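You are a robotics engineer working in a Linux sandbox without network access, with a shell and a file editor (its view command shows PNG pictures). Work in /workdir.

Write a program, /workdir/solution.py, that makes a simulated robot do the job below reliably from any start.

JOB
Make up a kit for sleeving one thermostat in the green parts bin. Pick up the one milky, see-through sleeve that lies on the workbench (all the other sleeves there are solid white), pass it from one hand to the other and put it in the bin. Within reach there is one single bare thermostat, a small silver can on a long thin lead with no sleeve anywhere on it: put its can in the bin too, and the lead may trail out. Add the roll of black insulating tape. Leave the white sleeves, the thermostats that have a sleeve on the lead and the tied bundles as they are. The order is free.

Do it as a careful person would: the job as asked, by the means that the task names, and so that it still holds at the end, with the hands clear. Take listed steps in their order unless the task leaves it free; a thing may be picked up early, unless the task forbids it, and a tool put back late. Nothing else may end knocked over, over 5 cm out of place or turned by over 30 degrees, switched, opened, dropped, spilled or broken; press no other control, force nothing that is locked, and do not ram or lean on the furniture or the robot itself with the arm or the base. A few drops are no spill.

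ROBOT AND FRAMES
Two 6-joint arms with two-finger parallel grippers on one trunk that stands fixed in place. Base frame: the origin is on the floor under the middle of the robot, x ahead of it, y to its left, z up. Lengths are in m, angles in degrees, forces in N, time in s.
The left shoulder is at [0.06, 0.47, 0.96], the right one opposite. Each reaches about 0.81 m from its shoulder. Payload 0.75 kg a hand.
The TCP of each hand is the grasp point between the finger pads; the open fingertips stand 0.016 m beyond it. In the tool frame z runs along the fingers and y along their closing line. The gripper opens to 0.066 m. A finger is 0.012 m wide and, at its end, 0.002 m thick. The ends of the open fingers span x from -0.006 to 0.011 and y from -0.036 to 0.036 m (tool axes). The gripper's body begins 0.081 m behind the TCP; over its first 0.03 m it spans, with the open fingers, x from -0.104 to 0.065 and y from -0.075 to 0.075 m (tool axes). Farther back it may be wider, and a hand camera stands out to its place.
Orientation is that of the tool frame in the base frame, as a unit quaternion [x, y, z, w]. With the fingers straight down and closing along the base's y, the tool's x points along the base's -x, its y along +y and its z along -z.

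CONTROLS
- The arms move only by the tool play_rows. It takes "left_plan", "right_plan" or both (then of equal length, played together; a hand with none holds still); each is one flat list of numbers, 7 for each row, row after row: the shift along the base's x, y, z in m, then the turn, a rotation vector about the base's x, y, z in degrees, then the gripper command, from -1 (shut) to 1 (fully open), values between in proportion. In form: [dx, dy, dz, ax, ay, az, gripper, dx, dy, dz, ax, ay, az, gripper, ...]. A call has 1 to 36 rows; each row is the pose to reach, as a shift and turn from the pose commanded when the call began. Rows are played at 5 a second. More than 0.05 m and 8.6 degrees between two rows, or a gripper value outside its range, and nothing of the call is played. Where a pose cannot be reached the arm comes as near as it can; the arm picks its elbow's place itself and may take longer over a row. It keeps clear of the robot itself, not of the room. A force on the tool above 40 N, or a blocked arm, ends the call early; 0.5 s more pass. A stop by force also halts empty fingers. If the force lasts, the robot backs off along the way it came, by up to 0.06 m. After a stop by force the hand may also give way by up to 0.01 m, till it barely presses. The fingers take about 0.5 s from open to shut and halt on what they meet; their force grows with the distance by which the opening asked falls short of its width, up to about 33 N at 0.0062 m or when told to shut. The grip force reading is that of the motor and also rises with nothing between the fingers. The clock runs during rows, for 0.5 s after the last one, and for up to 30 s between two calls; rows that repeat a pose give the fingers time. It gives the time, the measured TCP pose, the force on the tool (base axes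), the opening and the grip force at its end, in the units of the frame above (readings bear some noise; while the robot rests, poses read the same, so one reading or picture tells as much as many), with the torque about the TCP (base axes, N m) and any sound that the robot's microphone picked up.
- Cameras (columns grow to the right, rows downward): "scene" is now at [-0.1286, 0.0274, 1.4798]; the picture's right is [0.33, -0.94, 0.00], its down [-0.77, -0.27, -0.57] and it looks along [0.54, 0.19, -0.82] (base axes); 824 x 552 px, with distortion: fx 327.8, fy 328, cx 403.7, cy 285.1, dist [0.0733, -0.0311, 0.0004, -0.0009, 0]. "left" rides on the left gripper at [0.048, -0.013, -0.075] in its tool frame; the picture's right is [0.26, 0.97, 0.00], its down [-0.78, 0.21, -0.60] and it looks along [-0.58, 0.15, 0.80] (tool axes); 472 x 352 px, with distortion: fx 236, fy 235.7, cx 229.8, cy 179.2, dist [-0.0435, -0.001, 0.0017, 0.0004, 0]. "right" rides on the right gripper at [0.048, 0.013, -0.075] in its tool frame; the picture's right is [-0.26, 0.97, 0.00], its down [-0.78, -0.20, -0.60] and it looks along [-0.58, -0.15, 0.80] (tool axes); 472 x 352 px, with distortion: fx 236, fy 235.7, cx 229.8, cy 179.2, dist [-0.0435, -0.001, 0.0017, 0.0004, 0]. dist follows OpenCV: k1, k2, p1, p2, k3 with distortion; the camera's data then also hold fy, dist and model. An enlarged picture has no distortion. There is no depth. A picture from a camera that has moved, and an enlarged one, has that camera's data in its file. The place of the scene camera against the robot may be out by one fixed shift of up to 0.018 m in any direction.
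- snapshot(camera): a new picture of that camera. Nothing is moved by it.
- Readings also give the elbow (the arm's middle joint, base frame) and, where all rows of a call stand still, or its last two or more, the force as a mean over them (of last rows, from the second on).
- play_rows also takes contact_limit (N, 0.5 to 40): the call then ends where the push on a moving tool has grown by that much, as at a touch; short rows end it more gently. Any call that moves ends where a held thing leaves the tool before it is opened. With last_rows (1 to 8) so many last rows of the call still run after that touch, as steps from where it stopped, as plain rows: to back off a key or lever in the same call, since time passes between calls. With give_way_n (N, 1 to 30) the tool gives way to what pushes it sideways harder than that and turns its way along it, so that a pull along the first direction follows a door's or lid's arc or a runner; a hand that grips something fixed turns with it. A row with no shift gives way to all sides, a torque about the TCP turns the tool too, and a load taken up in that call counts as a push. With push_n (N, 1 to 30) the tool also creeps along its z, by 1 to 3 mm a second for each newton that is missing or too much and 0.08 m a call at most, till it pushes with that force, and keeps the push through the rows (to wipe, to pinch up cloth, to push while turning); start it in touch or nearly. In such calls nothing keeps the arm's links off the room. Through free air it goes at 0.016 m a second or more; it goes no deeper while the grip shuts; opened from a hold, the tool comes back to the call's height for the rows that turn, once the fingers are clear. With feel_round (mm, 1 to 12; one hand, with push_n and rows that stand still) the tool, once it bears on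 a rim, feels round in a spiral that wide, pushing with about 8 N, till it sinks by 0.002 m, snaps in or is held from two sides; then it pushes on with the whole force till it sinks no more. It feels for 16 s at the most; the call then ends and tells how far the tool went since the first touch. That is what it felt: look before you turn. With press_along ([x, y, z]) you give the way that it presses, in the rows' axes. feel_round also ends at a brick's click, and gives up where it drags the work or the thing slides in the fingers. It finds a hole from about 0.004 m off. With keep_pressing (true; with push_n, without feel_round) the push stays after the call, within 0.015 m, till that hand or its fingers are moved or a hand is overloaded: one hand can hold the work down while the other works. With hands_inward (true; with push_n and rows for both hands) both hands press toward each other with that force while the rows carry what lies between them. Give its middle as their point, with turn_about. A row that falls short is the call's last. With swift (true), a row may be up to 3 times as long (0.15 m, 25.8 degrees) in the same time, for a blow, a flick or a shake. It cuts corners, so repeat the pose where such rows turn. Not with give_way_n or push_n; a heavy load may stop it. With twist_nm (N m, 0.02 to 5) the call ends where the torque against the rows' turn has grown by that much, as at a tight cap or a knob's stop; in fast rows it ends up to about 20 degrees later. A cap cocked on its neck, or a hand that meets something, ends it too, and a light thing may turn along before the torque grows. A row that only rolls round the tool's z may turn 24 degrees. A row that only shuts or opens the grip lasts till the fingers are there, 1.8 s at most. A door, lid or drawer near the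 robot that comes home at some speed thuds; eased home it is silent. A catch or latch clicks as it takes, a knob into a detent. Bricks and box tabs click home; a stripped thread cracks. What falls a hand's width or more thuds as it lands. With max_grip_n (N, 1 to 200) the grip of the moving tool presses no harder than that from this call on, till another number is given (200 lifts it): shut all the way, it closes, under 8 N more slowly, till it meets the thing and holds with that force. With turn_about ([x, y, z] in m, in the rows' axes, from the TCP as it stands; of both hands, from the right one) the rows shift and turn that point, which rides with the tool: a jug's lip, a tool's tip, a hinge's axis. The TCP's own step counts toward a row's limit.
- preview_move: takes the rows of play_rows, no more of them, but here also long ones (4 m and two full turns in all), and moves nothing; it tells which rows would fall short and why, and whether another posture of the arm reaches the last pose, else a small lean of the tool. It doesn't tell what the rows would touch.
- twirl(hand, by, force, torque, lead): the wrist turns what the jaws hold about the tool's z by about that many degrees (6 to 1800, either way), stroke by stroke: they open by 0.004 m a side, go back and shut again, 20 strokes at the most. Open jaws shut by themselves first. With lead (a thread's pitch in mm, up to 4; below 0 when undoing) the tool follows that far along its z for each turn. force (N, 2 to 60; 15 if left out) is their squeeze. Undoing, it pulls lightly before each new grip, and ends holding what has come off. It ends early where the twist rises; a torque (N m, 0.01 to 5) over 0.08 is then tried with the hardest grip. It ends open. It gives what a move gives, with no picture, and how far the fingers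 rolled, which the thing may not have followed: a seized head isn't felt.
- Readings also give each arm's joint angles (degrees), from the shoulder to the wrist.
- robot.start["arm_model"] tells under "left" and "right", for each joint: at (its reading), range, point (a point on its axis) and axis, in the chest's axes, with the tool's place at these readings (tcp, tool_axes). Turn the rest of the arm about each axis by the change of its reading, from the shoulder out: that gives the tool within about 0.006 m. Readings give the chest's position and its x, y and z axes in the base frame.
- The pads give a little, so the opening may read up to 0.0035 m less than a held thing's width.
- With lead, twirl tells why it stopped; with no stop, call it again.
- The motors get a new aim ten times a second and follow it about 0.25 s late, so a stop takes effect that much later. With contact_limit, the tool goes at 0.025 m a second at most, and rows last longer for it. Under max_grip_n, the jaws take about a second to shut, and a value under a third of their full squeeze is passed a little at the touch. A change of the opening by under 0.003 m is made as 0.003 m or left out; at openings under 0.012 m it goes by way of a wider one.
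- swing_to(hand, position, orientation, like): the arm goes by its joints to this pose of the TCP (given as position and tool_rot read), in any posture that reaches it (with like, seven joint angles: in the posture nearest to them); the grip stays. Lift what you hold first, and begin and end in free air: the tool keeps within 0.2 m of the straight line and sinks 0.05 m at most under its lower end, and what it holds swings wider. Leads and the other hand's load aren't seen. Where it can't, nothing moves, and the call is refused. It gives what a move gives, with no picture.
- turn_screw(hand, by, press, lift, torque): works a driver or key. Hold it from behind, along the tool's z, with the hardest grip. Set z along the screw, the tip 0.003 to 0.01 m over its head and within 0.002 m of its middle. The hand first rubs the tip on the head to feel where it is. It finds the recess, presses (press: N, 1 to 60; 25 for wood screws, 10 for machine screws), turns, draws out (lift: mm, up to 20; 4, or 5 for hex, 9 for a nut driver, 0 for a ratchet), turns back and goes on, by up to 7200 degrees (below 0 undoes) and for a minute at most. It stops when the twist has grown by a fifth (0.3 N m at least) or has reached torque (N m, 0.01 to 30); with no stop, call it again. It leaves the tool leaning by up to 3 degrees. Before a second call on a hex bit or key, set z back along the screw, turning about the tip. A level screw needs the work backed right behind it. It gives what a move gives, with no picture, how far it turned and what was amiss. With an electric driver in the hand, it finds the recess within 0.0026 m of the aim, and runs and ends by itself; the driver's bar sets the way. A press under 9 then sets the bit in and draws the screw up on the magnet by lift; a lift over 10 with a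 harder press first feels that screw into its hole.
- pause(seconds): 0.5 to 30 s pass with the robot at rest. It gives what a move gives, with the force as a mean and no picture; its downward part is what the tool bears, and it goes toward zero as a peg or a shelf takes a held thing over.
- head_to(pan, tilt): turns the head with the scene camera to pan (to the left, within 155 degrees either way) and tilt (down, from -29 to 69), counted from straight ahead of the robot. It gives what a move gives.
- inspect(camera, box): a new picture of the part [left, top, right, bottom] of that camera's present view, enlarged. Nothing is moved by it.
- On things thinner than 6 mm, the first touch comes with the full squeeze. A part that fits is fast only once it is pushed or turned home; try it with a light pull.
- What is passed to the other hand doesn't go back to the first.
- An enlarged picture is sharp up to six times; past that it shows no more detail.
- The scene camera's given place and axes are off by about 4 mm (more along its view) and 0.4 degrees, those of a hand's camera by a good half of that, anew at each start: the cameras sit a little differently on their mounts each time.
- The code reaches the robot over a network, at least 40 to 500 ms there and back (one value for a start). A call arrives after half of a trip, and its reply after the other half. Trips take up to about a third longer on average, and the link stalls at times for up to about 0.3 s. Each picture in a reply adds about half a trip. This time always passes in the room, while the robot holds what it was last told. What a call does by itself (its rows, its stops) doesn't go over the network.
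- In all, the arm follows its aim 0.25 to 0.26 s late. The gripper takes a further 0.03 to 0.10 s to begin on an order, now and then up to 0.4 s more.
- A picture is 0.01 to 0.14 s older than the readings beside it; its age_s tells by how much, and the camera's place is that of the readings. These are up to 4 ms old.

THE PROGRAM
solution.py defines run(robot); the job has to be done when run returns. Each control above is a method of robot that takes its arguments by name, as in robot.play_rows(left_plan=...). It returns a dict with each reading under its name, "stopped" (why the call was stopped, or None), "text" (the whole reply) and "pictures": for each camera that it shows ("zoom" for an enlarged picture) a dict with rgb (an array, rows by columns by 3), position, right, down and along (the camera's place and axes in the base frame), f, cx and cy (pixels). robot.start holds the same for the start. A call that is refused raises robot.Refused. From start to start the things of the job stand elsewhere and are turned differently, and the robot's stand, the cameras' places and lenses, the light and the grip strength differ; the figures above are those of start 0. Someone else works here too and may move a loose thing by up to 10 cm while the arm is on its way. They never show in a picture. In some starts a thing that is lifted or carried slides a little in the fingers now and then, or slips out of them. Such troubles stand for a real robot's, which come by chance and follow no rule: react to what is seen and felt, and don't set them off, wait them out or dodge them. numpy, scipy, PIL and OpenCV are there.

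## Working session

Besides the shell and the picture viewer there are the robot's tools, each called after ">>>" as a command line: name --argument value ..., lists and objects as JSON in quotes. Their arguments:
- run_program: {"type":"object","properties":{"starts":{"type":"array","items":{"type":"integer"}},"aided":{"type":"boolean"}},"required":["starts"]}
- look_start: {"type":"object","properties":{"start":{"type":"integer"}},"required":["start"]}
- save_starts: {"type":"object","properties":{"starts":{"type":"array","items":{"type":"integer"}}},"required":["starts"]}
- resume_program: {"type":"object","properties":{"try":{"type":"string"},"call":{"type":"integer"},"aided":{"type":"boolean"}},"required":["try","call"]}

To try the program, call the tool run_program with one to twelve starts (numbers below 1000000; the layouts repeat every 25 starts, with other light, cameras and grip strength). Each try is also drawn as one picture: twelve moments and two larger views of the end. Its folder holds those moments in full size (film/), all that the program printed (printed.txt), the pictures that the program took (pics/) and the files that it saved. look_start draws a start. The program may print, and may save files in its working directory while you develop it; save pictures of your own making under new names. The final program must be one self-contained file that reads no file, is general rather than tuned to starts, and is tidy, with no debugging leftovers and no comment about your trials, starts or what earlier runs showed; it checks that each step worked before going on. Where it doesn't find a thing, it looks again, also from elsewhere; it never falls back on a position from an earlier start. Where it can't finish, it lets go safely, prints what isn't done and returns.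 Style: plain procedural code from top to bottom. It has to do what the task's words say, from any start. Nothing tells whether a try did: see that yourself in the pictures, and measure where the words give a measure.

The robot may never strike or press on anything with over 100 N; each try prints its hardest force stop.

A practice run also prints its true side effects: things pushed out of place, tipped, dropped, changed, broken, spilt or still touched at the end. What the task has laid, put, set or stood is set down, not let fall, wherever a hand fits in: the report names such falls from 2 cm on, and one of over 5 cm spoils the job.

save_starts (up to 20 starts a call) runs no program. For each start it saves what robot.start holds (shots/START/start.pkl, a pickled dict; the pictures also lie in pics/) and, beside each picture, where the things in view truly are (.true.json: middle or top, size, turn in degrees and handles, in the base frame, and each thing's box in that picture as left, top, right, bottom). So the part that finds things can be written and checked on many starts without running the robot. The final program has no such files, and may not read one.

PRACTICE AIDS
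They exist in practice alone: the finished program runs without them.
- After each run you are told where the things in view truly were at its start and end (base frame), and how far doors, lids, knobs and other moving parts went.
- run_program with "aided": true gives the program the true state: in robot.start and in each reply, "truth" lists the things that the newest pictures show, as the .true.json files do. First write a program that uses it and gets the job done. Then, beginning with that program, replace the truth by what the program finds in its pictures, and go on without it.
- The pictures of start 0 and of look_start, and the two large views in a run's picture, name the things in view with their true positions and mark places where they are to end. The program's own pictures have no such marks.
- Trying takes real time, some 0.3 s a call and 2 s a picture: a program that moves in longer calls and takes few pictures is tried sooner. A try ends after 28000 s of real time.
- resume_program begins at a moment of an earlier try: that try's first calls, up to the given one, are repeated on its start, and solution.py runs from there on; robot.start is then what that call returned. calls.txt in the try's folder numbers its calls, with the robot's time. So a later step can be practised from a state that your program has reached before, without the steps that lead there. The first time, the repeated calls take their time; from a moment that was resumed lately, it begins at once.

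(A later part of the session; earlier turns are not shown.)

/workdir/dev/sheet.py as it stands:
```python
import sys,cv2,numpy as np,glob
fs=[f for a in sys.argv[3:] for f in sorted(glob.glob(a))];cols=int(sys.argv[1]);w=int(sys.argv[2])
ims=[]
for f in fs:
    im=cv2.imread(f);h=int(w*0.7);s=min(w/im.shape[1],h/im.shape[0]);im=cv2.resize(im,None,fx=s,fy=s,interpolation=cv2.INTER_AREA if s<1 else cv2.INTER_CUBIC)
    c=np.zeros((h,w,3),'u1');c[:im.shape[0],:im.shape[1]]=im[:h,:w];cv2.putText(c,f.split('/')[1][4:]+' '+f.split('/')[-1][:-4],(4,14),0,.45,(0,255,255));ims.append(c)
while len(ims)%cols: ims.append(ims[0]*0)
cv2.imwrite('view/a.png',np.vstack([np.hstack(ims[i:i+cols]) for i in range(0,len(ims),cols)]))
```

>>> run_program --starts '[87,88,91,95,100,102,103,105,106,107,110,211]'

```text
start 87: the program ran to its end; ended at 362 s after 136 calls; force stops 0; side effects: none; picture: runs/043_start87/film.png
truly, at the start (base frame, m): milky sleeve middle [0.524, 0.14, 0.782], turned -90.0 degrees; green parts bin middle [0.58, -0.02, 0.842], turned -90.0 degrees; thermostat middle [0.617, 0.164, 0.789], turned -104.0 degrees; insulating tape middle [0.451, 0.138, 0.789], turned -171.0 degrees; sleeved thermostat middle [0.438, 0.227, 0.789], turned -102.0 degrees; half-sleeved thermostat middle [0.402, 0.071, 0.789], turned 4.0 degrees; lead wire middle [0.39, 0.303, 0.782]; half-fitted sleeve middle [0.382, 0.313, 0.782], turned 84.0 degrees; sleeved thermostat middle [0.472, 0.243, 0.789], turned -82.0 degrees; sleeved thermostat middle [0.463, 0.286, 0.789], turned -76.0 degrees; fitted sleeve middle [0.491, 0.225, 0.785], turned 5.0 degrees; sleeved thermostat middle [0.489, 0.272, 0.789], turned -130.0 degrees; sleeved thermostat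 middle [0.451, 0.33, 0.789], turned -90.0 degrees; fitted sleeve middle [0.526, 0.253, 0.785], turned 12.0 degrees; fitted sleeve middle [0.537, 0.248, 0.788], turned -19.0 degrees; fitted sleeve middle [0.517, 0.29, 0.785], turned 0.0 degrees
truly, at the end (base frame, m): milky sleeve middle [0.567, -0.002, 0.786], turned 108.0 degrees; green parts bin middle [0.58, -0.02, 0.842], turned -90.0 degrees; thermostat middle [0.528, 0.019, 0.789], turned -123.0 degrees; insulating tape middle [0.527, -0.029, 0.793], turned -169.0 degrees; wide sleeve bundle middle [0.429, -0.328, 0.809], turned -90.0 degrees; half-fitted sleeve middle [0.382, 0.313, 0.782], turned 84.0 degrees; lead wire middle [0.39, 0.303, 0.782]; sleeved thermostat middle [0.451, 0.33, 0.789], turned -90.0 degrees; sleeved thermostat middle [0.463, 0.286, 0.789], turned -76.0 degrees; sleeve middle [0.52, 0.483, 0.782], turned -44.0 degrees; sleeve middle [0.523, 0.462, 0.782], turned 132.0 degrees; sleeve middle [0.518, 0.389, 0.782], turned -157.0 degrees; fitted sleeve middle [0.504, 0.322, 0.785], turned -13.0 degrees; sleeved thermostat middle [0.438, 0.227, 0.789], turned -102.0 degrees; sleeve middle [0.547, 0.482, 0.784], turned -40.0 degrees; sleeved thermostat middle [0.489, 0.272, 0.789], turned -130.0 degrees

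start 88: the program ran to its end; ended at 356 s after 136 calls; force stops 0; side effects: none; picture: runs/043_start88/film.png
truly, at the start (base frame, m): milky sleeve middle [0.524, 0.14, 0.782], turned -90.0 degrees; green parts bin middle [0.58, -0.02, 0.842], turned -90.0 degrees; thermostat middle [0.617, 0.164, 0.789], turned -104.0 degrees; insulating tape middle [0.463, 0.134, 0.789], turned 67.0 degrees; sleeved thermostat middle [0.438, 0.227, 0.789], turned -102.0 degrees; half-sleeved thermostat middle [0.402, 0.071, 0.789], turned 4.0 degrees; lead wire middle [0.39, 0.303, 0.782]; half-fitted sleeve middle [0.382, 0.313, 0.782], turned 84.0 degrees; sleeved thermostat middle [0.472, 0.243, 0.789], turned -82.0 degrees; sleeved thermostat middle [0.463, 0.286, 0.789], turned -76.0 degrees; fitted sleeve middle [0.491, 0.225, 0.785], turned 5.0 degrees; sleeved thermostat middle [0.489, 0.272, 0.789], turned -130.0 degrees; sleeved thermostat middle [0.451, 0.33, 0.789], turned -90.0 degrees; fitted sleeve middle [0.526, 0.253, 0.785], turned 12.0 degrees; fitted sleeve middle [0.537, 0.248, 0.788], turned -20.0 degrees; fitted sleeve middle [0.517, 0.29, 0.785], turned 0.0 degrees
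truly, at the end (base frame, m): milky sleeve middle [0.541, -0.006, 0.786], turned 117.0 degrees; green parts bin middle [0.58, -0.02, 0.842], turned -90.0 degrees; thermostat middle [0.526, 0.0, 0.791], turned -128.0 degrees; insulating tape middle [0.536, -0.045, 0.796], turned 41.0 degrees; wide sleeve bundle middle [0.428, -0.328, 0.809], turned -90.0 degrees; half-fitted sleeve middle [0.382, 0.313, 0.782], turned 84.0 degrees; lead wire middle [0.39, 0.303, 0.782]; sleeved thermostat middle [0.451, 0.33, 0.789], turned -90.0 degrees; sleeved thermostat middle [0.463, 0.286, 0.789], turned -76.0 degrees; sleeve middle [0.52, 0.483, 0.782], turned -44.0 degrees; sleeve middle [0.524, 0.462, 0.782], turned 132.0 degrees; sleeve middle [0.518, 0.389, 0.782], turned -157.0 degrees; fitted sleeve middle [0.504, 0.322, 0.785], turned -13.0 degrees; sleeved thermostat middle [0.438, 0.227, 0.789], turned -102.0 degrees; sleeve middle [0.547, 0.482, 0.784], turned -40.0 degrees; sleeved thermostat middle [0.489, 0.272, 0.789], turned -130.0 degrees

start 91: the program ran to its end; ended at 366 s after 136 calls; force stops 0; side effects: none; picture: runs/043_start91/film.png
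truly, at the start (base frame, m): milky sleeve middle [0.524, 0.09, 0.782], turned -90.0 degrees; green parts bin middle [0.58, -0.07, 0.842], turned -90.0 degrees; thermostat middle [0.617, 0.114, 0.789], turned -104.0 degrees; insulating tape middle [0.455, 0.081, 0.789], turned -11.0 degrees; half-sleeved thermostat middle [0.402, 0.021, 0.789], turned 4.0 degrees; sleeved thermostat middle [0.438, 0.177, 0.789], turned -102.0 degrees; lead wire middle [0.39, 0.253, 0.782]; half-fitted sleeve middle [0.382, 0.263, 0.782], turned 84.0 degrees; sleeved thermostat middle [0.472, 0.193, 0.789], turned -82.0 degrees; sleeved thermostat middle [0.463, 0.236, 0.789], turned -76.0 degrees; fitted sleeve middle [0.491, 0.175, 0.785], turned 5.0 degrees; sleeved thermostat middle [0.451, 0.28, 0.789], turned -90.0 degrees; sleeved thermostat middle [0.489, 0.222, 0.789], turned -130.0 degrees; fitted sleeve middle [0.526, 0.203, 0.785], turned 12.0 degrees; fitted sleeve middle [0.517, 0.24, 0.785], turned 0.0 degrees; fitted sleeve middle [0.537, 0.198, 0.788], turned -20.0 degrees
truly, at the end (base frame, m): milky sleeve middle [0.563, -0.072, 0.786], turned 127.0 degrees; green parts bin middle [0.58, -0.07, 0.842], turned -90.0 degrees; thermostat middle [0.518, -0.047, 0.791], turned -122.0 degrees; insulating tape middle [0.539, -0.087, 0.796], turned -76.0 degrees; wide sleeve bundle middle [0.428, -0.378, 0.809], turned -90.0 degrees; half-fitted sleeve middle [0.382, 0.263, 0.782], turned 84.0 degrees; lead wire middle [0.39, 0.253, 0.782]; sleeved thermostat middle [0.451, 0.28, 0.789], turned -90.0 degrees; sleeve middle [0.52, 0.433, 0.782], turned -44.0 degrees; sleeve middle [0.524, 0.412, 0.782], turned 132.0 degrees; sleeve middle [0.518, 0.339, 0.782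], turned -157.0 degrees; sleeve middle [0.547, 0.432, 0.784], turned -40.0 degrees; sleeve middle [0.547, 0.468, 0.782], turned 168.0 degrees; sleeved thermostat middle [0.463, 0.236, 0.789], turned -76.0 degrees; sleeve middle [0.556, 0.432, 0.782], turned -45.0 degrees

start 95: the program ran to its end; ended at 359 s after 137 calls; force stops 0; side effects: none; picture: runs/043_start95/film.png
truly, at the start (base frame, m): milky sleeve middle [0.524, 0.09, 0.782], turned -90.0 degrees; green parts bin middle [0.58, -0.07, 0.842], turned -90.0 degrees; thermostat middle [0.617, 0.114, 0.789], turned -104.0 degrees; insulating tape middle [0.44, 0.102, 0.789], turned 86.0 degrees; sleeved thermostat middle [0.438, 0.177, 0.789], turned -102.0 degrees; lead wire middle [0.39, 0.253, 0.782]; half-fitted sleeve middle [0.382, 0.263, 0.782], turned 84.0 degrees; half-sleeved thermostat middle [0.402, 0.021, 0.789], turned 4.0 degrees; sleeved thermostat middle [0.472, 0.193, 0.789], turned -82.0 degrees; sleeved thermostat middle [0.463, 0.236, 0.789], turned -76.0 degrees; sleeved thermostat middle [0.451, 0.28, 0.789], turned -90.0 degrees; fitted sleeve middle [0.491, 0.175, 0.785], turned 5.0 degrees; sleeved thermostat middle [0.489, 0.222, 0.789], turned -130.0 degrees; fitted sleeve middle [0.526, 0.203, 0.785], turned 12.0 degrees; fitted sleeve middle [0.517, 0.24, 0.785], turned 0.0 degrees; fitted sleeve middle [0.537, 0.198, 0.788], turned -19.0 degrees
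truly, at the end (base frame, m): milky sleeve middle [0.544, -0.064, 0.786], turned 127.0 degrees; green parts bin middle [0.58, -0.07, 0.842], turned -90.0 degrees; thermostat middle [0.514, -0.059, 0.812], turned -114.0 degrees; insulating tape middle [0.547, -0.057, 0.798], turned -149.0 degrees; wide sleeve bundle middle [0.429, -0.378, 0.809], turned -90.0 degrees; half-fitted sleeve middle [0.382, 0.263, 0.782], turned 84.0 degrees; lead wire middle [0.39, 0.253, 0.782]; sleeved thermostat middle [0.451, 0.28, 0.789], turned -90.0 degrees; sleeve middle [0.52, 0.433, 0.782], turned -44.0 degrees; sleeve middle [0.523, 0.412, 0.782], turned 132.0 degrees; sleeve middle [0.547, 0.432, 0.784], turned -40.0 degrees; sleeve middle [0.518, 0.339, 0.782], turned -157.0 degrees; sleeve middle [0.547, 0.468, 0.782], turned 168.0 degrees; sleeved thermostat middle [0.463, 0.236, 0.789], turned -76.0 degrees; sleeve middle [0.556, 0.432, 0.782], turned -45.0 degrees; sleeve middle [0.568, 0.428, 0.788], turned 2.0 degrees

start 100: the program ran to its end; ended at 385 s after 147 calls; force stops 0; side effects: none; picture: runs/043_start100/film.png
truly, at the start (base frame, m): milky sleeve middle [0.524, 0.14, 0.782], turned -90.0 degrees; green parts bin middle [0.58, -0.02, 0.842], turned -90.0 degrees; thermostat middle [0.617, 0.164, 0.789], turned -104.0 degrees; insulating tape middle [0.456, 0.133, 0.789], turned -114.0 degrees; sleeved thermostat middle [0.438, 0.227, 0.789], turned -102.0 degrees; half-sleeved thermostat middle [0.402, 0.071, 0.789], turned 4.0 degrees; lead wire middle [0.39, 0.303, 0.782]; half-fitted sleeve middle [0.382, 0.313, 0.782], turned 84.0 degrees; sleeved thermostat middle [0.472, 0.243, 0.789], turned -82.0 degrees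; sleeved thermostat middle [0.463, 0.286, 0.789], turned -76.0 degrees; fitted sleeve middle [0.491, 0.225, 0.785], turned 5.0 degrees; sleeved thermostat middle [0.489, 0.272, 0.789], turned -130.0 degrees; sleeved thermostat middle [0.451, 0.33, 0.789], turned -90.0 degrees; fitted sleeve middle [0.526, 0.253, 0.785], turned 12.0 degrees; fitted sleeve middle [0.537, 0.248, 0.788], turned -20.0 degrees; fitted sleeve middle [0.517, 0.29, 0.785], turned 0.0 degrees
truly, at the end (base frame, m): milky sleeve middle [0.529, -0.014, 0.786], turned 121.0 degrees; green parts bin middle [0.58, -0.02, 0.842], turned -90.0 degrees; thermostat middle [0.533, 0.01, 0.791], turned -117.0 degrees; insulating tape middle [0.551, -0.053, 0.796], turned 158.0 degrees; wide sleeve bundle middle [0.428, -0.328, 0.809], turned -90.0 degrees; half-fitted sleeve middle [0.382, 0.313, 0.782], turned 84.0 degrees; lead wire middle [0.39, 0.303, 0.782]; sleeved thermostat middle [0.451, 0.33, 0.789], turned -90.0 degrees; sleeved thermostat middle [0.463, 0.286, 0.789], turned -76.0 degrees; sleeve middle [0.52, 0.483, 0.782], turned -44.0 degrees; sleeve middle [0.524, 0.462, 0.782], turned 132.0 degrees; sleeve middle [0.518, 0.389, 0.782], turned -157.0 degrees; fitted sleeve middle [0.504, 0.322, 0.785], turned -13.0 degrees; sleeved thermostat middle [0.438, 0.227, 0.789], turned -102.0 degrees; sleeve middle [0.547, 0.482, 0.784], turned -40.0 degrees; sleeved thermostat middle [0.489, 0.272, 0.789], turned -130.0 degrees

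start 102: the program ran to its end; ended at 389 s after 140 calls; force stops 1, the hardest at 40 N; side effects: none; picture: runs/043_start102/film.png
truly, at the start (base frame, m): milky sleeve middle [0.524, 0.19, 0.782], turned -90.0 degrees; green parts bin middle [0.58, 0.03, 0.842], turned -90.0 degrees; thermostat middle [0.617, 0.214, 0.789], turned -104.0 degrees; insulating tape middle [0.442, 0.198, 0.789], turned 175.0 degrees; half-fitted sleeve middle [0.382, 0.363, 0.782], turned 84.0 degrees; lead wire middle [0.39, 0.353, 0.782]; sleeved thermostat middle [0.438, 0.277, 0.789], turned -102.0 degrees; sleeved thermostat middle [0.463, 0.336, 0.789], turned -76.0 degrees; sleeved thermostat middle [0.451, 0.38, 0.789], turned -90.0 degrees; wide sleeve bundle middle [0.428, -0.278, 0.809], turned -90.0 degrees; sleeved thermostat middle [0.472, 0.293, 0.789], turned -82.0 degrees; half-sleeved thermostat middle [0.402, 0.121, 0.789], turned 4.0 degrees; sleeved thermostat middle [0.489, 0.322, 0.789], turned -130.0 degrees; fitted sleeve middle [0.491, 0.275, 0.785], turned 5.0 degrees; fitted sleeve middle [0.504, 0.372, 0.785], turned -13.0 degrees; fitted sleeve middle [0.517, 0.34, 0.785], turned 0.0 degrees
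truly, at the end (base frame, m): milky sleeve middle [0.508, 0.036, 0.786], turned 71.0 degrees; green parts bin middle [0.58, 0.03, 0.842], turned -90.0 degrees; thermostat middle [0.532, 0.05, 0.788], turned -109.0 degrees; insulating tape middle [0.52, 0.006, 0.796], turned 93.0 degrees; half-fitted sleeve middle [0.382, 0.363, 0.782], turned 84.0 degrees; lead wire middle [0.39, 0.353, 0.782]; sleeved thermostat middle [0.451, 0.38, 0.789], turned -90.0 degrees; wide sleeve bundle middle [0.428, -0.278, 0.809], turned -90.0 degrees; sleeved thermostat middle [0.463, 0.336, 0.789], turned -76.0 degrees; sleeved thermostat middle [0.438, 0.277, 0.789], turned -102.0 degrees; fitted sleeve middle [0.504, 0.372, 0.785], turned -13.0 degrees; sleeved thermostat middle [0.489, 0.322, 0.789], turned -130.0 degrees; sleeve middle [0.518, 0.439, 0.782], turned -157.0 degrees; sleeved thermostat middle [0.472, 0.293, 0.789], turned -82.0 degrees; sleeve middle [0.524, 0.512, 0.782], turned 132.0 degrees; sleeve middle [0.52, 0.533, 0.782], turned -44.0 degrees

start 103: the program ran to its end; ended at 371 s after 136 calls; force stops 0; side effects: milky sleeve was let fall 4 cm into its place; picture: runs/043_start103/film.png
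truly, at the start (base frame, m): milky sleeve middle [0.574, 0.14, 0.782], turned -90.0 degrees; green parts bin middle [0.63, -0.02, 0.842], turned -90.0 degrees; thermostat middle [0.667, 0.164, 0.789], turned -104.0 degrees; insulating tape middle [0.516, 0.137, 0.789], turned -163.0 degrees; half-sleeved thermostat middle [0.452, 0.071, 0.789], turned 4.0 degrees; sleeved thermostat middle [0.488, 0.227, 0.789], turned -102.0 degrees; lead wire middle [0.44, 0.303, 0.782]; half-fitted sleeve middle [0.432, 0.313, 0.782], turned 84.0 degrees; sleeved thermostat middle [0.522, 0.243, 0.789], turned -82.0 degrees; sleeved thermostat middle [0.513, 0.286, 0.789], turned -76.0 degrees; fitted sleeve middle [0.541, 0.225, 0.785], turned 5.0 degrees; sleeved thermostat middle [0.501, 0.329, 0.789], turned -90.0 degrees; sleeved thermostat middle [0.539, 0.272, 0.789], turned -130.0 degrees; fitted sleeve middle [0.576, 0.253, 0.785], turned 12.0 degrees; fitted sleeve middle [0.567, 0.29, 0.785], turned 0.0 degrees; fitted sleeve middle [0.587, 0.248, 0.788], turned -20.0 degrees
truly, at the end (base frame, m): milky sleeve middle [0.636, -0.007, 0.786], turned -88.0 degrees; green parts bin middle [0.628, -0.018, 0.842], turned -88.0 degrees; thermostat middle [0.604, 0.005, 0.806], turned -150.0 degrees; insulating tape middle [0.605, 0.005, 0.796], turned 178.0 degrees; wide sleeve bundle middle [0.478, -0.328, 0.809], turned -90.0 degrees; half-fitted sleeve middle [0.432, 0.313, 0.782], turned 84.0 degrees; lead wire middle [0.44, 0.303, 0.782]; sleeved thermostat middle [0.501, 0.329, 0.789], turned -90.0 degrees; sleeved thermostat middle [0.513, 0.286, 0.789], turned -76.0 degrees

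start 105: the program ran to its end; ended at 682 s after 243 calls; force stops 3, the hardest at 40 N; side effects: none; picture: runs/043_start105/film.png
truly, at the start (base frame, m): milky sleeve middle [0.574, 0.14, 0.782], turned -90.0 degrees; green parts bin middle [0.63, -0.02, 0.842], turned -90.0 degrees; thermostat middle [0.667, 0.164, 0.789], turned -104.0 degrees; insulating tape middle [0.497, 0.131, 0.789], turned 24.0 degrees; half-sleeved thermostat middle [0.452, 0.071, 0.789], turned 4.0 degrees; sleeved thermostat middle [0.488, 0.227, 0.789], turned -102.0 degrees; lead wire middle [0.44, 0.303, 0.782]; half-fitted sleeve middle [0.432, 0.313, 0.782], turned 84.0 degrees; sleeved thermostat middle [0.522, 0.243, 0.789], turned -82.0 degrees; sleeved thermostat middle [0.513, 0.286, 0.789], turned -76.0 degrees; fitted sleeve middle [0.541, 0.225, 0.785], turned 5.0 degrees; sleeved thermostat middle [0.501, 0.329, 0.789], turned -90.0 degrees; sleeved thermostat middle [0.539, 0.272, 0.789], turned -130.0 degrees; fitted sleeve middle [0.576, 0.253, 0.785], turned 12.0 degrees; fitted sleeve middle [0.567, 0.29, 0.785], turned 0.0 degrees; fitted sleeve middle [0.587, 0.248, 0.788], turned -20.0 degrees
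truly, at the end (base frame, m): milky sleeve middle [0.586, -0.015, 0.786], turned 76.0 degrees; green parts bin middle [0.63, -0.02, 0.842], turned -90.0 degrees; thermostat middle [0.569, -0.001, 0.812], turned -105.0 degrees; insulating tape middle [0.589, -0.01, 0.798], turned -27.0 degrees; wide sleeve bundle middle [0.478, -0.328, 0.809], turned -90.0 degrees; half-fitted sleeve middle [0.432, 0.313, 0.782], turned 84.0 degrees; lead wire middle [0.44, 0.303, 0.782]; sleeved thermostat middle [0.501, 0.329, 0.789], turned -90.0 degrees; sleeved thermostat middle [0.513, 0.286, 0.789], turned -76.0 degrees
Not done: the bare thermostat isn't known to be in the bin.

start 106: the program ran to its end; ended at 395 s after 139 calls; force stops 2, the hardest at 40 N; side effects: none; picture: runs/043_start106/film.png
truly, at the start (base frame, m): milky sleeve middle [0.524, 0.09, 0.782], turned -90.0 degrees; green parts bin middle [0.58, -0.07, 0.842], turned -90.0 degrees; thermostat middle [0.617, 0.114, 0.789], turned -104.0 degrees; insulating tape middle [0.463, 0.079, 0.789], turned -5.0 degrees; half-sleeved thermostat middle [0.402, 0.021, 0.789], turned 4.0 degrees; sleeved thermostat middle [0.438, 0.177, 0.789], turned -102.0 degrees; lead wire middle [0.39, 0.253, 0.782]; half-fitted sleeve middle [0.382, 0.263, 0.782], turned 84.0 degrees; sleeved thermostat middle [0.472, 0.193, 0.789], turned -82.0 degrees; sleeved thermostat middle [0.463, 0.236, 0.789], turned -76.0 degrees; fitted sleeve middle [0.491, 0.175, 0.785], turned 5.0 degrees; sleeved thermostat middle [0.451, 0.28, 0.789], turned -90.0 degrees; sleeved thermostat middle [0.489, 0.222, 0.789], turned -130.0 degrees; fitted sleeve middle [0.526, 0.203, 0.785], turned 12.0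 degrees; fitted sleeve middle [0.537, 0.198, 0.788], turned -20.0 degrees; fitted sleeve middle [0.517, 0.24, 0.785], turned 0.0 degrees
truly, at the end (base frame, m): milky sleeve middle [0.53, -0.084, 0.786], turned 127.0 degrees; green parts bin middle [0.58, -0.07, 0.842], turned -90.0 degrees; thermostat middle [0.52, -0.071, 0.793], turned -113.0 degrees; insulating tape middle [0.562, -0.045, 0.793], turned -19.0 degrees; wide sleeve bundle middle [0.428, -0.378, 0.809], turned -90.0 degrees; half-fitted sleeve middle [0.382, 0.263, 0.782], turned 84.0 degrees; lead wire middle [0.39, 0.253, 0.782]; sleeved thermostat middle [0.451, 0.28, 0.789], turned -90.0 degrees; sleeve middle [0.52, 0.433, 0.782], turned -44.0 degrees; sleeve middle [0.524, 0.412, 0.782], turned 132.0 degrees; sleeve middle [0.518, 0.339, 0.782], turned -157.0 degrees; sleeve middle [0.547, 0.432, 0.784], turned -40.0 degrees; sleeve middle [0.547, 0.468, 0.782], turned 168.0 degrees; sleeved thermostat middle [0.463, 0.236, 0.789], turned -76.0 degrees; sleeve middle [0.556, 0.432, 0.782], turned -45.0 degrees; fitted sleeve middle [0.504, 0.272, 0.785], turned -13.0 degrees

start 107: the program ran to its end; ended at 390 s after 139 calls; force stops 0; side effects: none; picture: runs/043_start107/film.png
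truly, at the start (base frame, m): milky sleeve middle [0.524, 0.19, 0.782], turned -90.0 degrees; green parts bin middle [0.58, 0.03, 0.842], turned -90.0 degrees; thermostat middle [0.617, 0.214, 0.789], turned -104.0 degrees; insulating tape middle [0.462, 0.189, 0.789], turned 153.0 degrees; sleeved thermostat middle [0.438, 0.277, 0.789], turned -102.0 degrees; lead wire middle [0.39, 0.353, 0.782]; half-fitted sleeve middle [0.382, 0.363, 0.782], turned 84.0 degrees; sleeved thermostat middle [0.472, 0.293, 0.789], turned -82.0 degrees; half-sleeved thermostat middle [0.402, 0.121, 0.789], turned 4.0 degrees; sleeved thermostat middle [0.463, 0.336, 0.789], turned -76.0 degrees; fitted sleeve middle [0.491, 0.275, 0.785], turned 5.0 degrees; sleeved thermostat middle [0.489, 0.322, 0.789], turned -130.0 degrees; sleeved thermostat middle [0.451, 0.38, 0.789], turned -90.0 degrees; fitted sleeve middle [0.526, 0.303, 0.785], turned 12.0 degrees; fitted sleeve middle [0.537, 0.298, 0.788], turned -20.0 degrees; fitted sleeve middle [0.517, 0.34, 0.785], turned 0.0 degrees
truly, at the end (base frame, m): green parts bin middle [0.58, 0.03, 0.842], turned -90.0 degrees; thermostat middle [0.541, 0.056, 0.788], turned -99.0 degrees; insulating tape middle [0.581, -0.002, 0.793], turned 101.0 degrees; half-fitted sleeve middle [0.382, 0.363, 0.782], turned 84.0 degrees; lead wire middle [0.39, 0.353, 0.782]; sleeved thermostat middle [0.451, 0.38, 0.789], turned -90.0 degrees; wide sleeve bundle middle [0.428, -0.278, 0.809], turned -90.0 degrees; sleeved thermostat middle [0.463, 0.336, 0.789], turned -76.0 degrees; sleeved thermostat middle [0.438, 0.277, 0.789], turned -102.0 degrees; fitted sleeve middle [0.504, 0.372, 0.785], turned -13.0 degrees; sleeved thermostat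 middle [0.489, 0.322, 0.789], turned -130.0 degrees; sleeve middle [0.518, 0.439, 0.782], turned -157.0 degrees; sleeved thermostat middle [0.472, 0.293, 0.789], turned -82.0 degrees; sleeve middle [0.524, 0.512, 0.782], turned 132.0 degrees; sleeve middle [0.52, 0.533, 0.782], turned -44.0 degrees; fitted sleeve middle [0.517, 0.34, 0.785], turned 0.0 degrees

start 110: the program ran to its end; ended at 359 s after 136 calls; force stops 0; side effects: none; picture: runs/043_start110/film.png
truly, at the start (base frame, m): milky sleeve middle [0.514, 0.189, 0.782], turned -82.0 degrees; green parts bin middle [0.58, 0.03, 0.842], turned -90.0 degrees; thermostat middle [0.617, 0.214, 0.789], turned -104.0 degrees; insulating tape middle [0.446, 0.199, 0.789], turned -77.0 degrees; sleeved thermostat middle [0.438, 0.277, 0.789], turned -102.0 degrees; lead wire middle [0.39, 0.353, 0.782]; half-fitted sleeve middle [0.382, 0.363, 0.782], turned 84.0 degrees; sleeved thermostat middle [0.472, 0.293, 0.789], turned -82.0 degrees; half-sleeved thermostat middle [0.402, 0.121, 0.789], turned 4.0 degrees; sleeved thermostat middle [0.463, 0.336, 0.789], turned -76.0 degrees; fitted sleeve middle [0.491, 0.275, 0.785], turned 5.0 degrees; sleeved thermostat middle [0.451, 0.38, 0.789], turned -90.0 degrees; sleeved thermostat middle [0.489, 0.322, 0.789], turned -130.0 degrees; fitted sleeve middle [0.526, 0.303, 0.785], turned 12.0 degrees; fitted sleeve middle [0.537, 0.298, 0.788], turned -19.0 degrees; fitted sleeve middle [0.517, 0.34, 0.785], turned 0.0 degrees
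truly, at the end (base frame, m): green parts bin middle [0.579, 0.03, 0.842], turned -90.0 degrees; thermostat middle [0.56, 0.052, 0.788], turned -110.0 degrees; insulating tape middle [0.541, 0.001, 0.793], turned -175.0 degrees; half-fitted sleeve middle [0.382, 0.363, 0.782], turned 84.0 degrees; lead wire middle [0.39, 0.353, 0.782]; sleeved thermostat middle [0.451, 0.38, 0.789], turned -90.0 degrees; wide sleeve bundle middle [0.429, -0.278, 0.809], turned -90.0 degrees; sleeved thermostat middle [0.463, 0.336, 0.789], turned -76.0 degrees; sleeved thermostat middle [0.438, 0.277, 0.789], turned -102.0 degrees; fitted sleeve middle [0.504, 0.372, 0.785], turned -13.0 degrees; sleeve middle [0.518, 0.439, 0.782], turned -157.0 degrees; sleeved thermostat middle [0.489, 0.322, 0.789], turned -130.0 degrees; sleeved thermostat middle [0.472, 0.293, 0.789], turned -82.0 degrees; sleeve middle [0.523, 0.512, 0.782], turned 132.0 degrees; sleeve middle [0.52, 0.533, 0.782], turned -44.0 degrees; fitted sleeve middle [0.517, 0.34, 0.785], turned 0.0 degrees

start 211: the program ran to its end; ended at 399 s after 148 calls; force stops 7, the hardest at 40 N; side effects: none; picture: runs/043_start211/film.png
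truly, at the start (base frame, m): milky sleeve middle [0.524, 0.04, 0.782], turned -90.0 degrees; green parts bin middle [0.58, -0.12, 0.842], turned -90.0 degrees; thermostat middle [0.617, 0.064, 0.789], turned -104.0 degrees; insulating tape middle [0.466, 0.048, 0.789], turned -96.0 degrees; sleeved thermostat middle [0.438, 0.127, 0.789], turned -102.0 degrees; half-sleeved thermostat middle [0.402, -0.029, 0.789], turned 4.0 degrees; lead wire middle [0.39, 0.203, 0.782]; half-fitted sleeve middle [0.382, 0.213, 0.782], turned 84.0 degrees; sleeved thermostat middle [0.472, 0.143, 0.789], turned -82.0 degrees; sleeved thermostat middle [0.463, 0.186, 0.789], turned -76.0 degrees; fitted sleeve middle [0.491, 0.125, 0.785], turned 5.0 degrees; sleeved thermostat middle [0.451, 0.23, 0.789], turned -90.0 degrees; sleeved thermostat middle [0.489, 0.172, 0.789], turned -130.0 degrees; fitted sleeve middle [0.526, 0.153, 0.785], turned 12.0 degrees; fitted sleeve middle [0.517, 0.19, 0.785], turned 0.0 degrees; fitted sleeve middle [0.537, 0.148, 0.788], turned -19.0 degrees
truly, at the end (base frame, m): milky sleeve middle [0.544, -0.122, 0.786], turned 139.0 degrees; green parts bin middle [0.58, -0.12, 0.842], turned -90.0 degrees; thermostat middle [0.519, -0.106, 0.793], turned -128.0 degrees; insulating tape middle [0.567, -0.11, 0.796], turned -98.0 degrees; wide sleeve bundle middle [0.429, -0.428, 0.809], turned -90.0 degrees; sleeve middle [0.52, 0.383, 0.782], turned -44.0 degrees; half-fitted sleeve middle [0.382, 0.213, 0.782], turned 84.0 degrees; sleeve middle [0.523, 0.362, 0.782], turned 132.0 degrees; lead wire middle [0.39, 0.203, 0.782]; sleeve middle [0.547, 0.418, 0.782], turned 168.0 degrees; sleeved thermostat middle [0.451, 0.23, 0.789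], turned -90.0 degrees; sleeve middle [0.547, 0.382, 0.784], turned -40.0 degrees; sleeve middle [0.56, 0.504, 0.782], turned -28.0 degrees
```

```bash
cd /workdir && for d in runs/043_start*; do echo "$d: $(cat $d/printed.txt | head -3)"; done; python3 dev/sheet.py 4 400 $(for d in runs/043_start*; do ls $d/pics/*_right.png | tail -1; done); ls -d runs/043_start*
```

```text
runs/043_start100: 
runs/043_start102: 
runs/043_start103: 
runs/043_start105: Not done: the bare thermostat isn't known to be in the bin.
runs/043_start106: 
runs/043_start107: 
runs/043_start110: 
runs/043_start211: 
runs/043_start87: 
runs/043_start88: 
runs/043_start91: 
runs/043_start95: 
runs/043_start100
runs/043_start102
runs/043_start103
runs/043_start105
runs/043_start106
runs/043_start107
runs/043_start110
runs/043_start211
runs/043_start87
runs/043_start88
runs/043_start91
runs/043_start95
```

View /workdir/view/a.png

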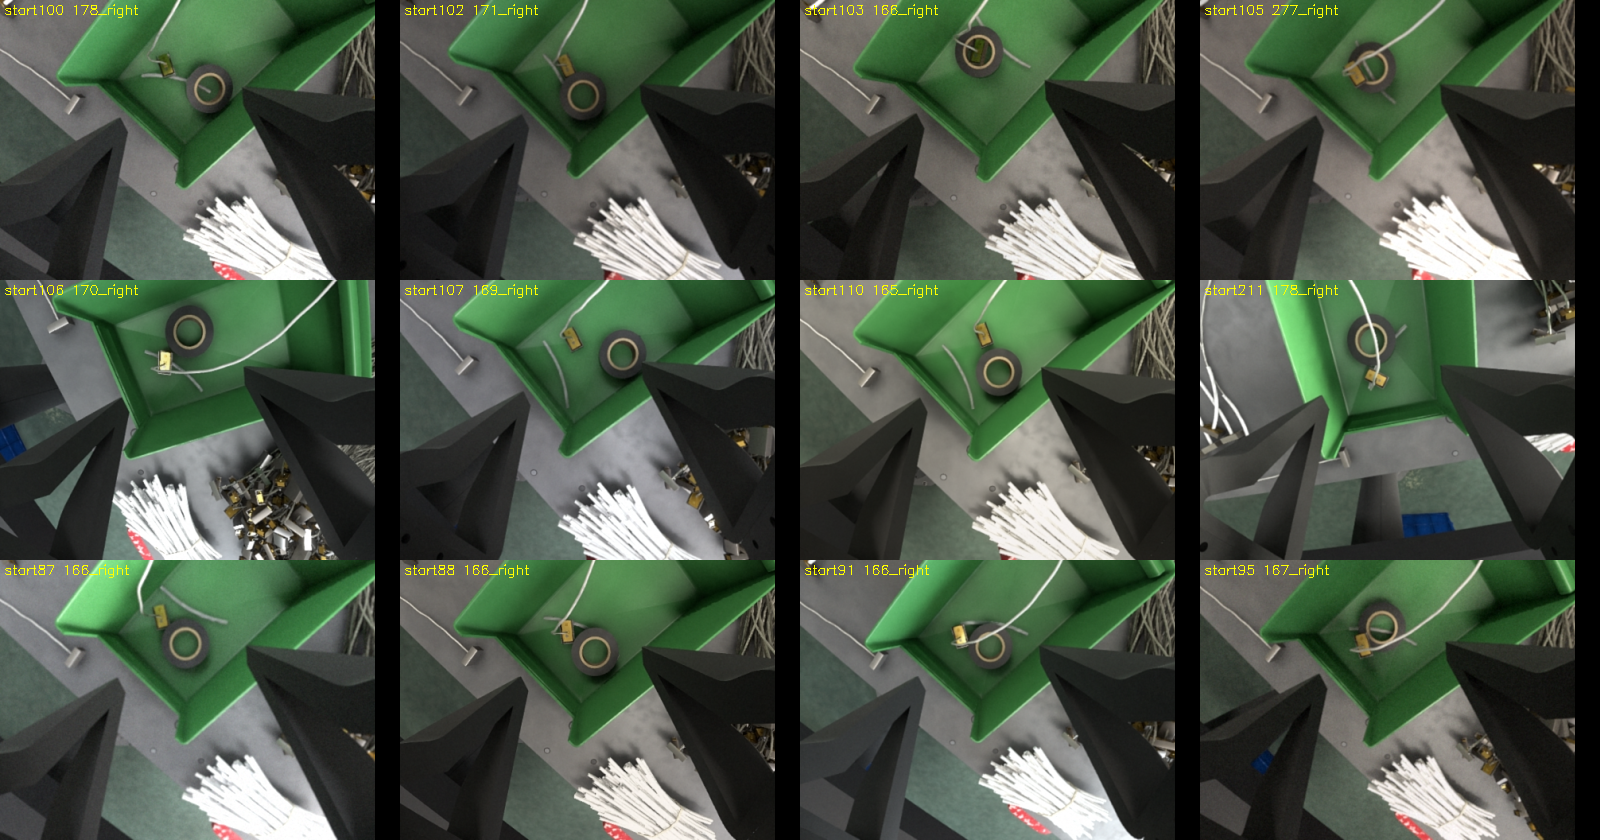

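View /workdir/runs/043_start105/film.png

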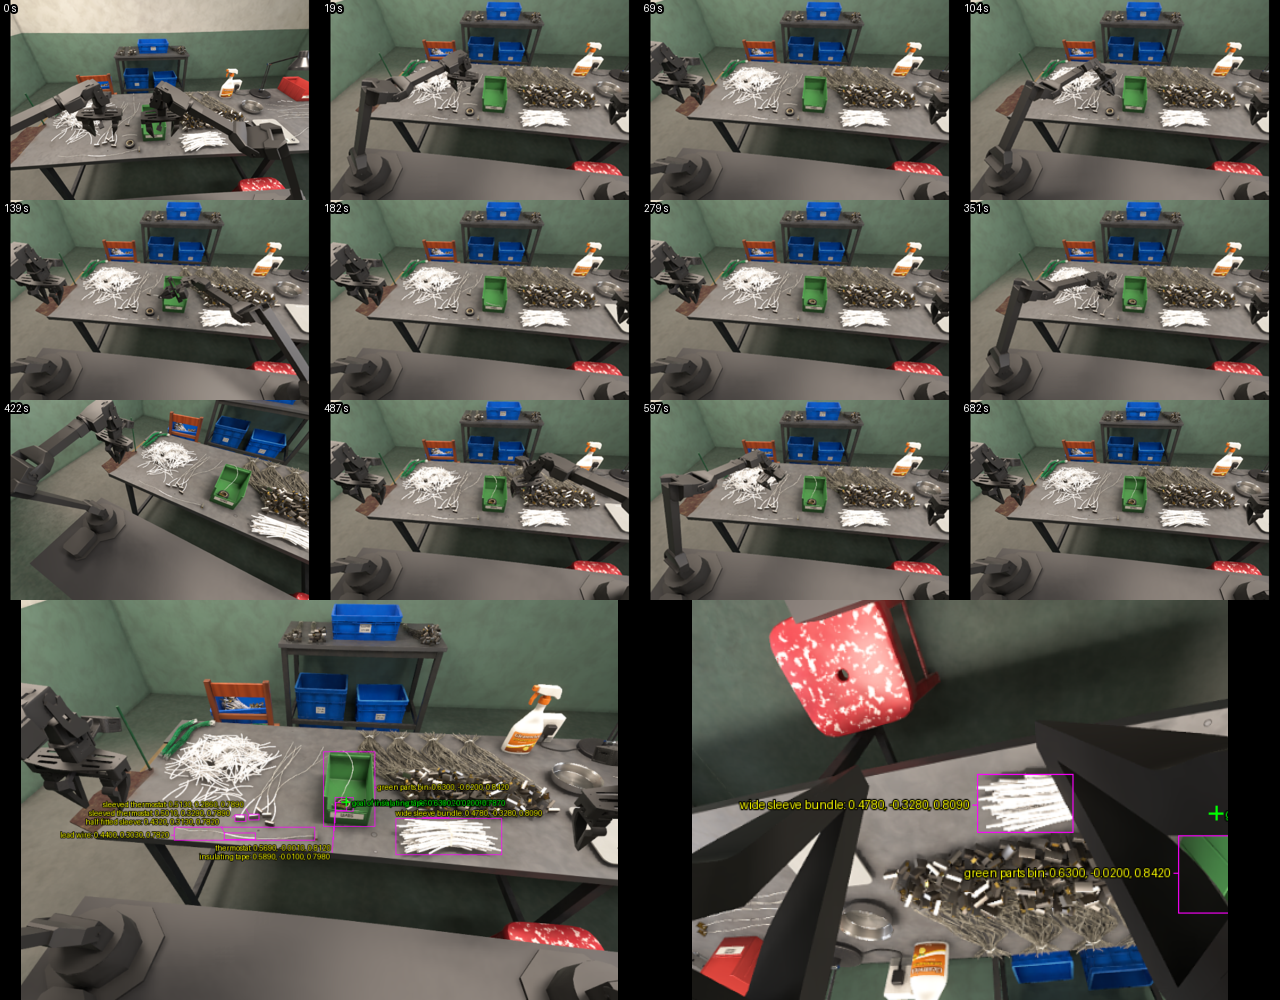

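```bash
cd /workdir && wc -l src/*.py && cat src/z_run.py && sed -n 1,400p runs/043_start105/calls.txt | cut -c1-170 | awk 'NR>95' | head -150
```

```text
  149 src/a_head.py
  223 src/b_pics.py
  122 src/c_match.py
  265 src/d_find.py
  138 src/e_arm.py
  346 src/f_plan.py
  362 src/g_steps.py
   90 src/z_run.py
 1695 total


# ---------------------------------------------------------------- the job

# Each thing's finder and fetcher, its height (m), and the least breadth (m) and area (m2) that it shows
# in the bin. The sleeve comes first, while the hand has the most room to set it down; the thermostat
# last, so that nothing has to be set down beside its trailing lead.
KIT = {"milky sleeve": (find_sleeve, fetch_sleeve, 2 * SLEEVE_RADIUS, 0.003, 0.00018),
       "tape": (find_tape, fetch_tape, TAPE_HEIGHT, 0.007, 0.0012),
       "bare thermostat": (find_thermostat, fetch_thermostat, CAN_SIZE[2], 0.011, 0.00025)}


def new_job(robot):
    """All that is known of the room, the hands and the work so far."""
    job = {"robot": robot, "reading": robot.start, "head": None, "overview": None, "chart": None,
           "peep": None, "floor": None, "contents": np.zeros(np.ceil(2 * FLOOR_HALF / CELL).astype(int)),
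           "doubted": [], "passed": False, "done": []}
    for hand in SIDE:
        job[hand] = {"grip": 1.0, "load": None, "rest": None, "error": np.zeros(12), "doubt": None}
        take_bearings(job, hand)
    return job


def empty_hands(job):
    """Lay down on the bench what a hand still holds, and open shut fingers."""
    for hand in SIDE:
        if holds(job, hand):
            lay_down(job, hand)
        if job[hand]["grip"] == -1:
            let_go(job, hand, LEAD_OPENING)


def add_to_kit(job, name):
    """Fetch a thing, anew after a mishap; True once it has left the bench and shows in the bin."""
    finder, fetch, height, breadth, least_area = KIT[name]
    for _ in range(MOST_TRIES):
        note("=====", name, _, job["reading"]["clock"])  # DEV
        found = locate(job, finder)
        fetched = found is not None and fetch(job, found)
        empty_hands(job)
        mapped = survey(job)
        if fetched or not mapped or finder(job["chart"]) is None:
            before, job["floor"] = job["floor"], peep(job)
            covered = newly_covered(before, job["floor"], breadth)
            note("area", covered.sum(), fetched)  # DEV
            if covered.sum() * CELL ** 2 > least_area:
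                job["contents"] = np.maximum(job["contents"], height * cv2.dilate(covered, disc(21)))
                print(name[-4:], _ + 1, round(job["reading"]["clock"]), end=" | ")  # DEV
                return True
        if found is None or not mapped:
            break
    return False


def get_ready(job):
    """Map the bench, find out where the hands truly are and see the empty bin; anew if the bin is moved meanwhile."""
    for _ in range(3):
        if survey(job):
            bin_pose = job["chart"]["bin"]
            if calibrate(job, "left") and park(job) and calibrate(job, "right"):
                job["floor"] = peep(job)
                if bin_stands_at(job, bin_pose):
                    return True
    return False


def make_up_kit(job):
    """Fetch one thing after the other, and then once more what is still missing."""
    if get_ready(job):
        for name in [*KIT, *KIT]:
            if name not in job["done"] and add_to_kit(job, name):
                job["done"].append(name)


def run(robot):
    """Make up the kit, take the hands clear, and tell what isn't done."""
    job = new_job(robot)
    try:
        make_up_kit(job)
    except robot.Refused as refusal:
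        print("The robot refused a call:", refusal)
        for hand in SIDE:
            take_bearings(job, hand)
    empty_hands(job)
    park(job)
    for name in KIT:
        if name not in job["done"]:
            print(f"Not done: the {name} isn't known to be in the bin.")
    if not job["passed"]:
        print("Not done: the sleeve wasn't passed from one hand to the other.")
96 297.0 s play_rows
97 304.7 s play_rows
98 305.1 s snapshot
99 307.9 s play_rows
100 308.3 s snapshot
101 311.9 s play_rows
102 313.7 s play_rows
103 316.8 s play_rows
104 321.1 s play_rows
105 324.5 s play_rows
106 326.2 s play_rows
107 329.8 s play_rows
108 336.5 s play_rows
109 336.9 s inspect
110 337.6 s inspect
111 338.2 s inspect
112 338.9 s inspect
113 343.1 s play_rows
114 350.7 s play_rows
115 351.1 s snapshot
116 353.9 s play_rows
117 354.3 s snapshot
118 357.9 s play_rows
119 359.7 s play_rows
120 364.6 s play_rows
121 365.1 s inspect
122 374.1 s play_rows
123 374.6 s snapshot
124 377.4 s play_rows
125 377.9 s snapshot
126 383.4 s play_rows
127 386.0 s play_rows
128 391.2 s play_rows
129 398.5 s play_rows
130 398.9 s inspect
131 399.6 s inspect
132 400.2 s inspect
133 400.9 s inspect
134 403.4 s play_rows
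135 411.3 s play_rows
136 411.7 s snapshot
137 420.1 s play_rows
138 421.8 s head_to
139 422.2 s snapshot
140 422.8 s inspect
141 423.5 s inspect
142 424.1 s inspect
143 424.8 s inspect
144 428.2 s head_to
145 428.7 s snapshot
146 429.3 s inspect
147 430.0 s inspect
148 430.6 s inspect
149 431.3 s inspect
150 434.4 s head_to
151 434.8 s snapshot
152 435.4 s inspect
153 436.1 s inspect
154 436.7 s inspect
155 437.4 s inspect
156 440.8 s play_rows
157 446.9 s play_rows
158 447.3 s snapshot
159 449.8 s play_rows
160 454.1 s play_rows
161 454.5 s snapshot
162 457.0 s play_rows
163 461.3 s play_rows
164 461.8 s snapshot
165 464.1 s play_rows
166 471.7 s play_rows
167 472.1 s snapshot
168 479.7 s play_rows
169 481.3 s play_rows
170 487.2 s play_rows
171 487.6 s snapshot
172 490.1 s play_rows
173 494.0 s play_rows
174 494.5 s snapshot
175 496.9 s play_rows
176 501.9 s play_rows
177 502.3 s snapshot
178 510.3 s play_rows
179 510.7 s inspect
180 511.4 s inspect
181 512.0 s inspect
182 512.7 s inspect
183 515.7 s play_rows
184 523.6 s play_rows
185 524.0 s snapshot
186 526.5 s play_rows
187 534.7 s play_rows
188 542.8 s play_rows
189 545.7 s play_rows
190 547.5 s head_to
191 547.9 s snapshot
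192 548.5 s inspect
193 549.2 s inspect
194 549.8 s inspect
195 550.4 s inspect
196 553.9 s head_to
197 554.3 s snapshot
198 555.0 s inspect
199 555.6 s inspect
200 556.2 s inspect
201 556.9 s inspect
202 560.1 s head_to
203 560.5 s snapshot
204 561.2 s inspect
205 561.8 s inspect
206 562.5 s inspect
207 563.1 s inspect
208 566.1 s play_rows
209 572.5 s play_rows
210 572.9 s snapshot
211 575.4 s play_rows
212 579.7 s play_rows
213 580.1 s snapshot
214 582.6 s play_rows
215 586.9 s play_rows
216 587.4 s snapshot
217 589.8 s play_rows
218 597.4 s play_rows
219 597.8 s snapshot
220 605.5 s play_rows
221 607.0 s play_rows
222 613.0 s play_rows
223 613.4 s snapshot
224 615.8 s play_rows
225 619.7 s play_rows
226 620.2 s snapshot
227 622.6 s play_rows
228 627.6 s play_rows
229 628.0 s snapshot
230 636.1 s play_rows
231 636.5 s inspect
232 637.2 s inspect
233 637.8 s inspect
234 638.5 s inspect
235 641.5 s play_rows
236 649.4 s play_rows
237 649.8 s snapshot
238 651.9 s play_rows
239 653.8 s play_rows
240 662.0 s play_rows
241 670.1 s play_rows
242 678.3 s play_rows
243 681.8 s play_rows
```

```bash
cd /workdir && grep -n "def newly_covered" -A32 src/*.py; grep -n "def peep" -A45 src/*.py; grep -n "def floor_view\|def bin_floor\|FLOOR_HALF\|CELL =" src/*.py; ls runs/043_start105/pics/*_right.png | tr '\n' ' '; ls dev
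```

```text
src/d_find.py:251:def newly_covered(before, after, breadth):
src/d_find.py-252-    """The floor's cells that are covered by something new, less green than the floor nearby and so broad.
src/d_find.py-253-
src/d_find.py-254-    The two pictures may lie some millimetres apart, so of several shifts the one that leaves least counts.
src/d_find.py-255-    """
src/d_find.py-256-    greenness = np.where(after[1], after[0][..., 1] - after[0][..., ::2].max(2), 0)
src/d_find.py-257-    dull = after[1] & (cv2.morphologyEx(greenness, cv2.MORPH_BLACKHAT, disc(51)) > 0.15)
src/d_find.py-258-    former, size = (cv2.dilate(before[0], disc(7)), cv2.erode(before[0], disc(7)), before[1]), round(breadth / CELL)
src/d_find.py-259-    results = []
src/d_find.py-260-    for *shift, _ in corners(range(-6, 7, 3), range(-6, 7, 3), [0]):
src/d_find.py-261-        most, least, shows = (np.roll(part, shift, (0, 1)) for part in former)
src/d_find.py-262-        changed = np.maximum(after[0] - most, least - after[0]).max(2) > 0.15
src/d_find.py-263-        results.append(solid_parts(changed & dull & shows, size, size))
src/d_find.py-264-    keep_floor(before, after, min(results, key=np.sum))  # DEV
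src/d_find.py-265-    return min(results, key=np.sum)
src/g_steps.py:89:def peep(job):
src/g_steps.py-90-    """The picture of the bin's floor as the right hand sees it from above, from one pose while the bin stays put."""
src/g_steps.py-91-    for _ in range(3):
src/g_steps.py-92-        bin_pose = job["chart"]["bin"]
src/g_steps.py-93-        if job["peep"] is None or np.linalg.norm(job["peep"]["bin"] - bin_pose[0]) > 0.01:
src/g_steps.py-94-            job["peep"] = {"bin": bin_pose[0], "pose": plan_peep(job)}
src/g_steps.py-95-        park(job, ["left"])
src/g_steps.py-96-        set_grip(job, "right", FULL_OPENING)
src/g_steps.py-97-        travel(job, "right", job["peep"]["pose"])
src/g_steps.py-98-        view = look(job, "right")
src/g_steps.py-99-        if not view["bin_amiss"] or bin_stands_at(job, bin_pose):
src/g_steps.py-100-            break
src/g_steps.py-101-    return floor_picture(view, bin_pose)
src/g_steps.py-102-
src/g_steps.py-103-
src/g_steps.py-104-# ---------------------------------------------------------------- taking, passing and setting down
src/g_steps.py-105-
src/g_steps.py-106-def let_go(job, hand, opening):
src/g_steps.py-107-    set_grip(job, hand, opening)
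src/g_steps.py-108-    job[hand]["load"] = None
src/g_steps.py-109-
src/g_steps.py-110-
src/g_steps.py-111-def climb(job, hand, poses):
src/g_steps.py-112-    """Go up through those of these poses that lie above the hand, and go on more slowly after a stop."""
src/g_steps.py-113-    for step in (0.01, *RETRY_STEPS, *RETRY_STEPS):
src/g_steps.py-114-        above = [pose for pose in poses[:-1] if pose[0][2] > tool_now(job, hand)[0][2] + 0.002]
src/g_steps.py-115-        if move_to(job, hand, *above, poses[-1], step=step):
src/g_steps.py-116-            break
src/g_steps.py-117-
src/g_steps.py-118-
src/g_steps.py-119-def withdraw(job, hand, pose, rise):
src/g_steps.py-120-    """Draw the open fingers out from under what they have let go, and only then lift them."""
src/g_steps.py-121-    way_out = [raised(job, hand, backed(pose, WITHDRAWAL), part) for part in np.linspace(0.008, rise, 5)]
src/g_steps.py-122-    climb(job, hand, [raised(job, hand, pose, 0.006), *way_out])
src/g_steps.py-123-
src/g_steps.py-124-
src/g_steps.py-125-def take(job, hand, grasp, opening, points, still_there, pivots=False, tail=None):
src/g_steps.py-126-    """Go down to a grasp if its thing is still there, grip and lift; True if the hand then holds it.
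src/g_steps.py-127-
src/g_steps.py-128-    Where the hand's picture didn't show the thing but a new map has it at the same place, the map counts.
src/g_steps.py-129-    For a sleeve or a lead the fingertips are pressed lightly on the bench.
src/g_steps.py-130-    """
src/g_steps.py-131-    press = 0.004 if pivots or tail is not None else 0.0
src/g_steps.py-132-    confirmed = any(np.linalg.norm(grasp[0] - place) < 0.005 for place in job["doubted"])
src/g_steps.py-133-    park(job, [other for other in SIDE if other != hand])
src/g_steps.py-134-    set_grip(job, hand, opening)
src/a_head.py:16:FLOOR_HALF = np.array([0.1125, 0.07])
src/a_head.py:26:CELL = 0.001
src/d_find.py:242:    xs, ys = (np.arange(-half, half, CELL) for half in FLOOR_HALF)
src/f_plan.py:230:        cells = ((local[..., :2] + FLOOR_HALF) / CELL).astype(int).clip(0, np.subtract(job["contents"].shape, 1))
src/f_plan.py:238:                 + short_of(FLOOR_HALF - 0.011, spread[:, :2]).sum(-1))
src/z_run.py:16:           "peep": None, "floor": None, "contents": np.zeros(np.ceil(2 * FLOOR_HALF / CELL).astype(int)),
runs/043_start105/pics/000_right.png runs/043_start105/pics/023_right.png runs/043_start105/pics/027_right.png runs/043_start105/pics/032_right.png runs/043_start105/pics/057_right.png runs/043_start105/pics/070_right.png runs/043_start105/pics/072_right.png runs/043_start105/pics/090_right.png runs/043_start105/pics/121_right.png runs/043_start105/pics/169_right.png runs/043_start105/pics/207_right.png runs/043_start105/pics/210_right.png runs/043_start105/pics/213_right.png runs/043_start105/pics/222_right.png runs/043_start105/pics/262_right.png runs/043_start105/pics/265_right.png runs/043_start105/pics/268_right.png runs/043_start105/pics/277_right.png after_slip.py
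base.py
ctl.py
devhooks.py
ed.py
feas.py
geo.py
id1.py
id2.py
id3.py
id4.py
keep_018.py
kin.py
load.py
m1.py
m2.py
m_slip.py
m_slip_main.py
m_thermo.py
mkslip.sh
o1.py
o2.py
par.sh
pnp.py
reg.pkl
sheet.py
solution_035.py
src_021
src_026
src_035
t1.py
t10.py
t11.py
t12.py
t13.py
t14.py
t15.py
t16.py
t17.py
t18.py
t19.py
t2.py
t20.py
t3.py
t30.py
t31.py
t32.py
t33.py
t34.py
t35.py
t36.py
t37.py
t38.py
t39.py
t4.py
t40.py
t41.py
t42.py
t43.py
t44.py
t45.py
t46.py
t47.py
t48.py
t49.py
t5.py
t50.py
t51.py
t52.py
t53.py
t54.py
t55.py
t56.py
t6.py
t7.py
t8.py
t9.py
x1.py
x2.py
x3.py
```

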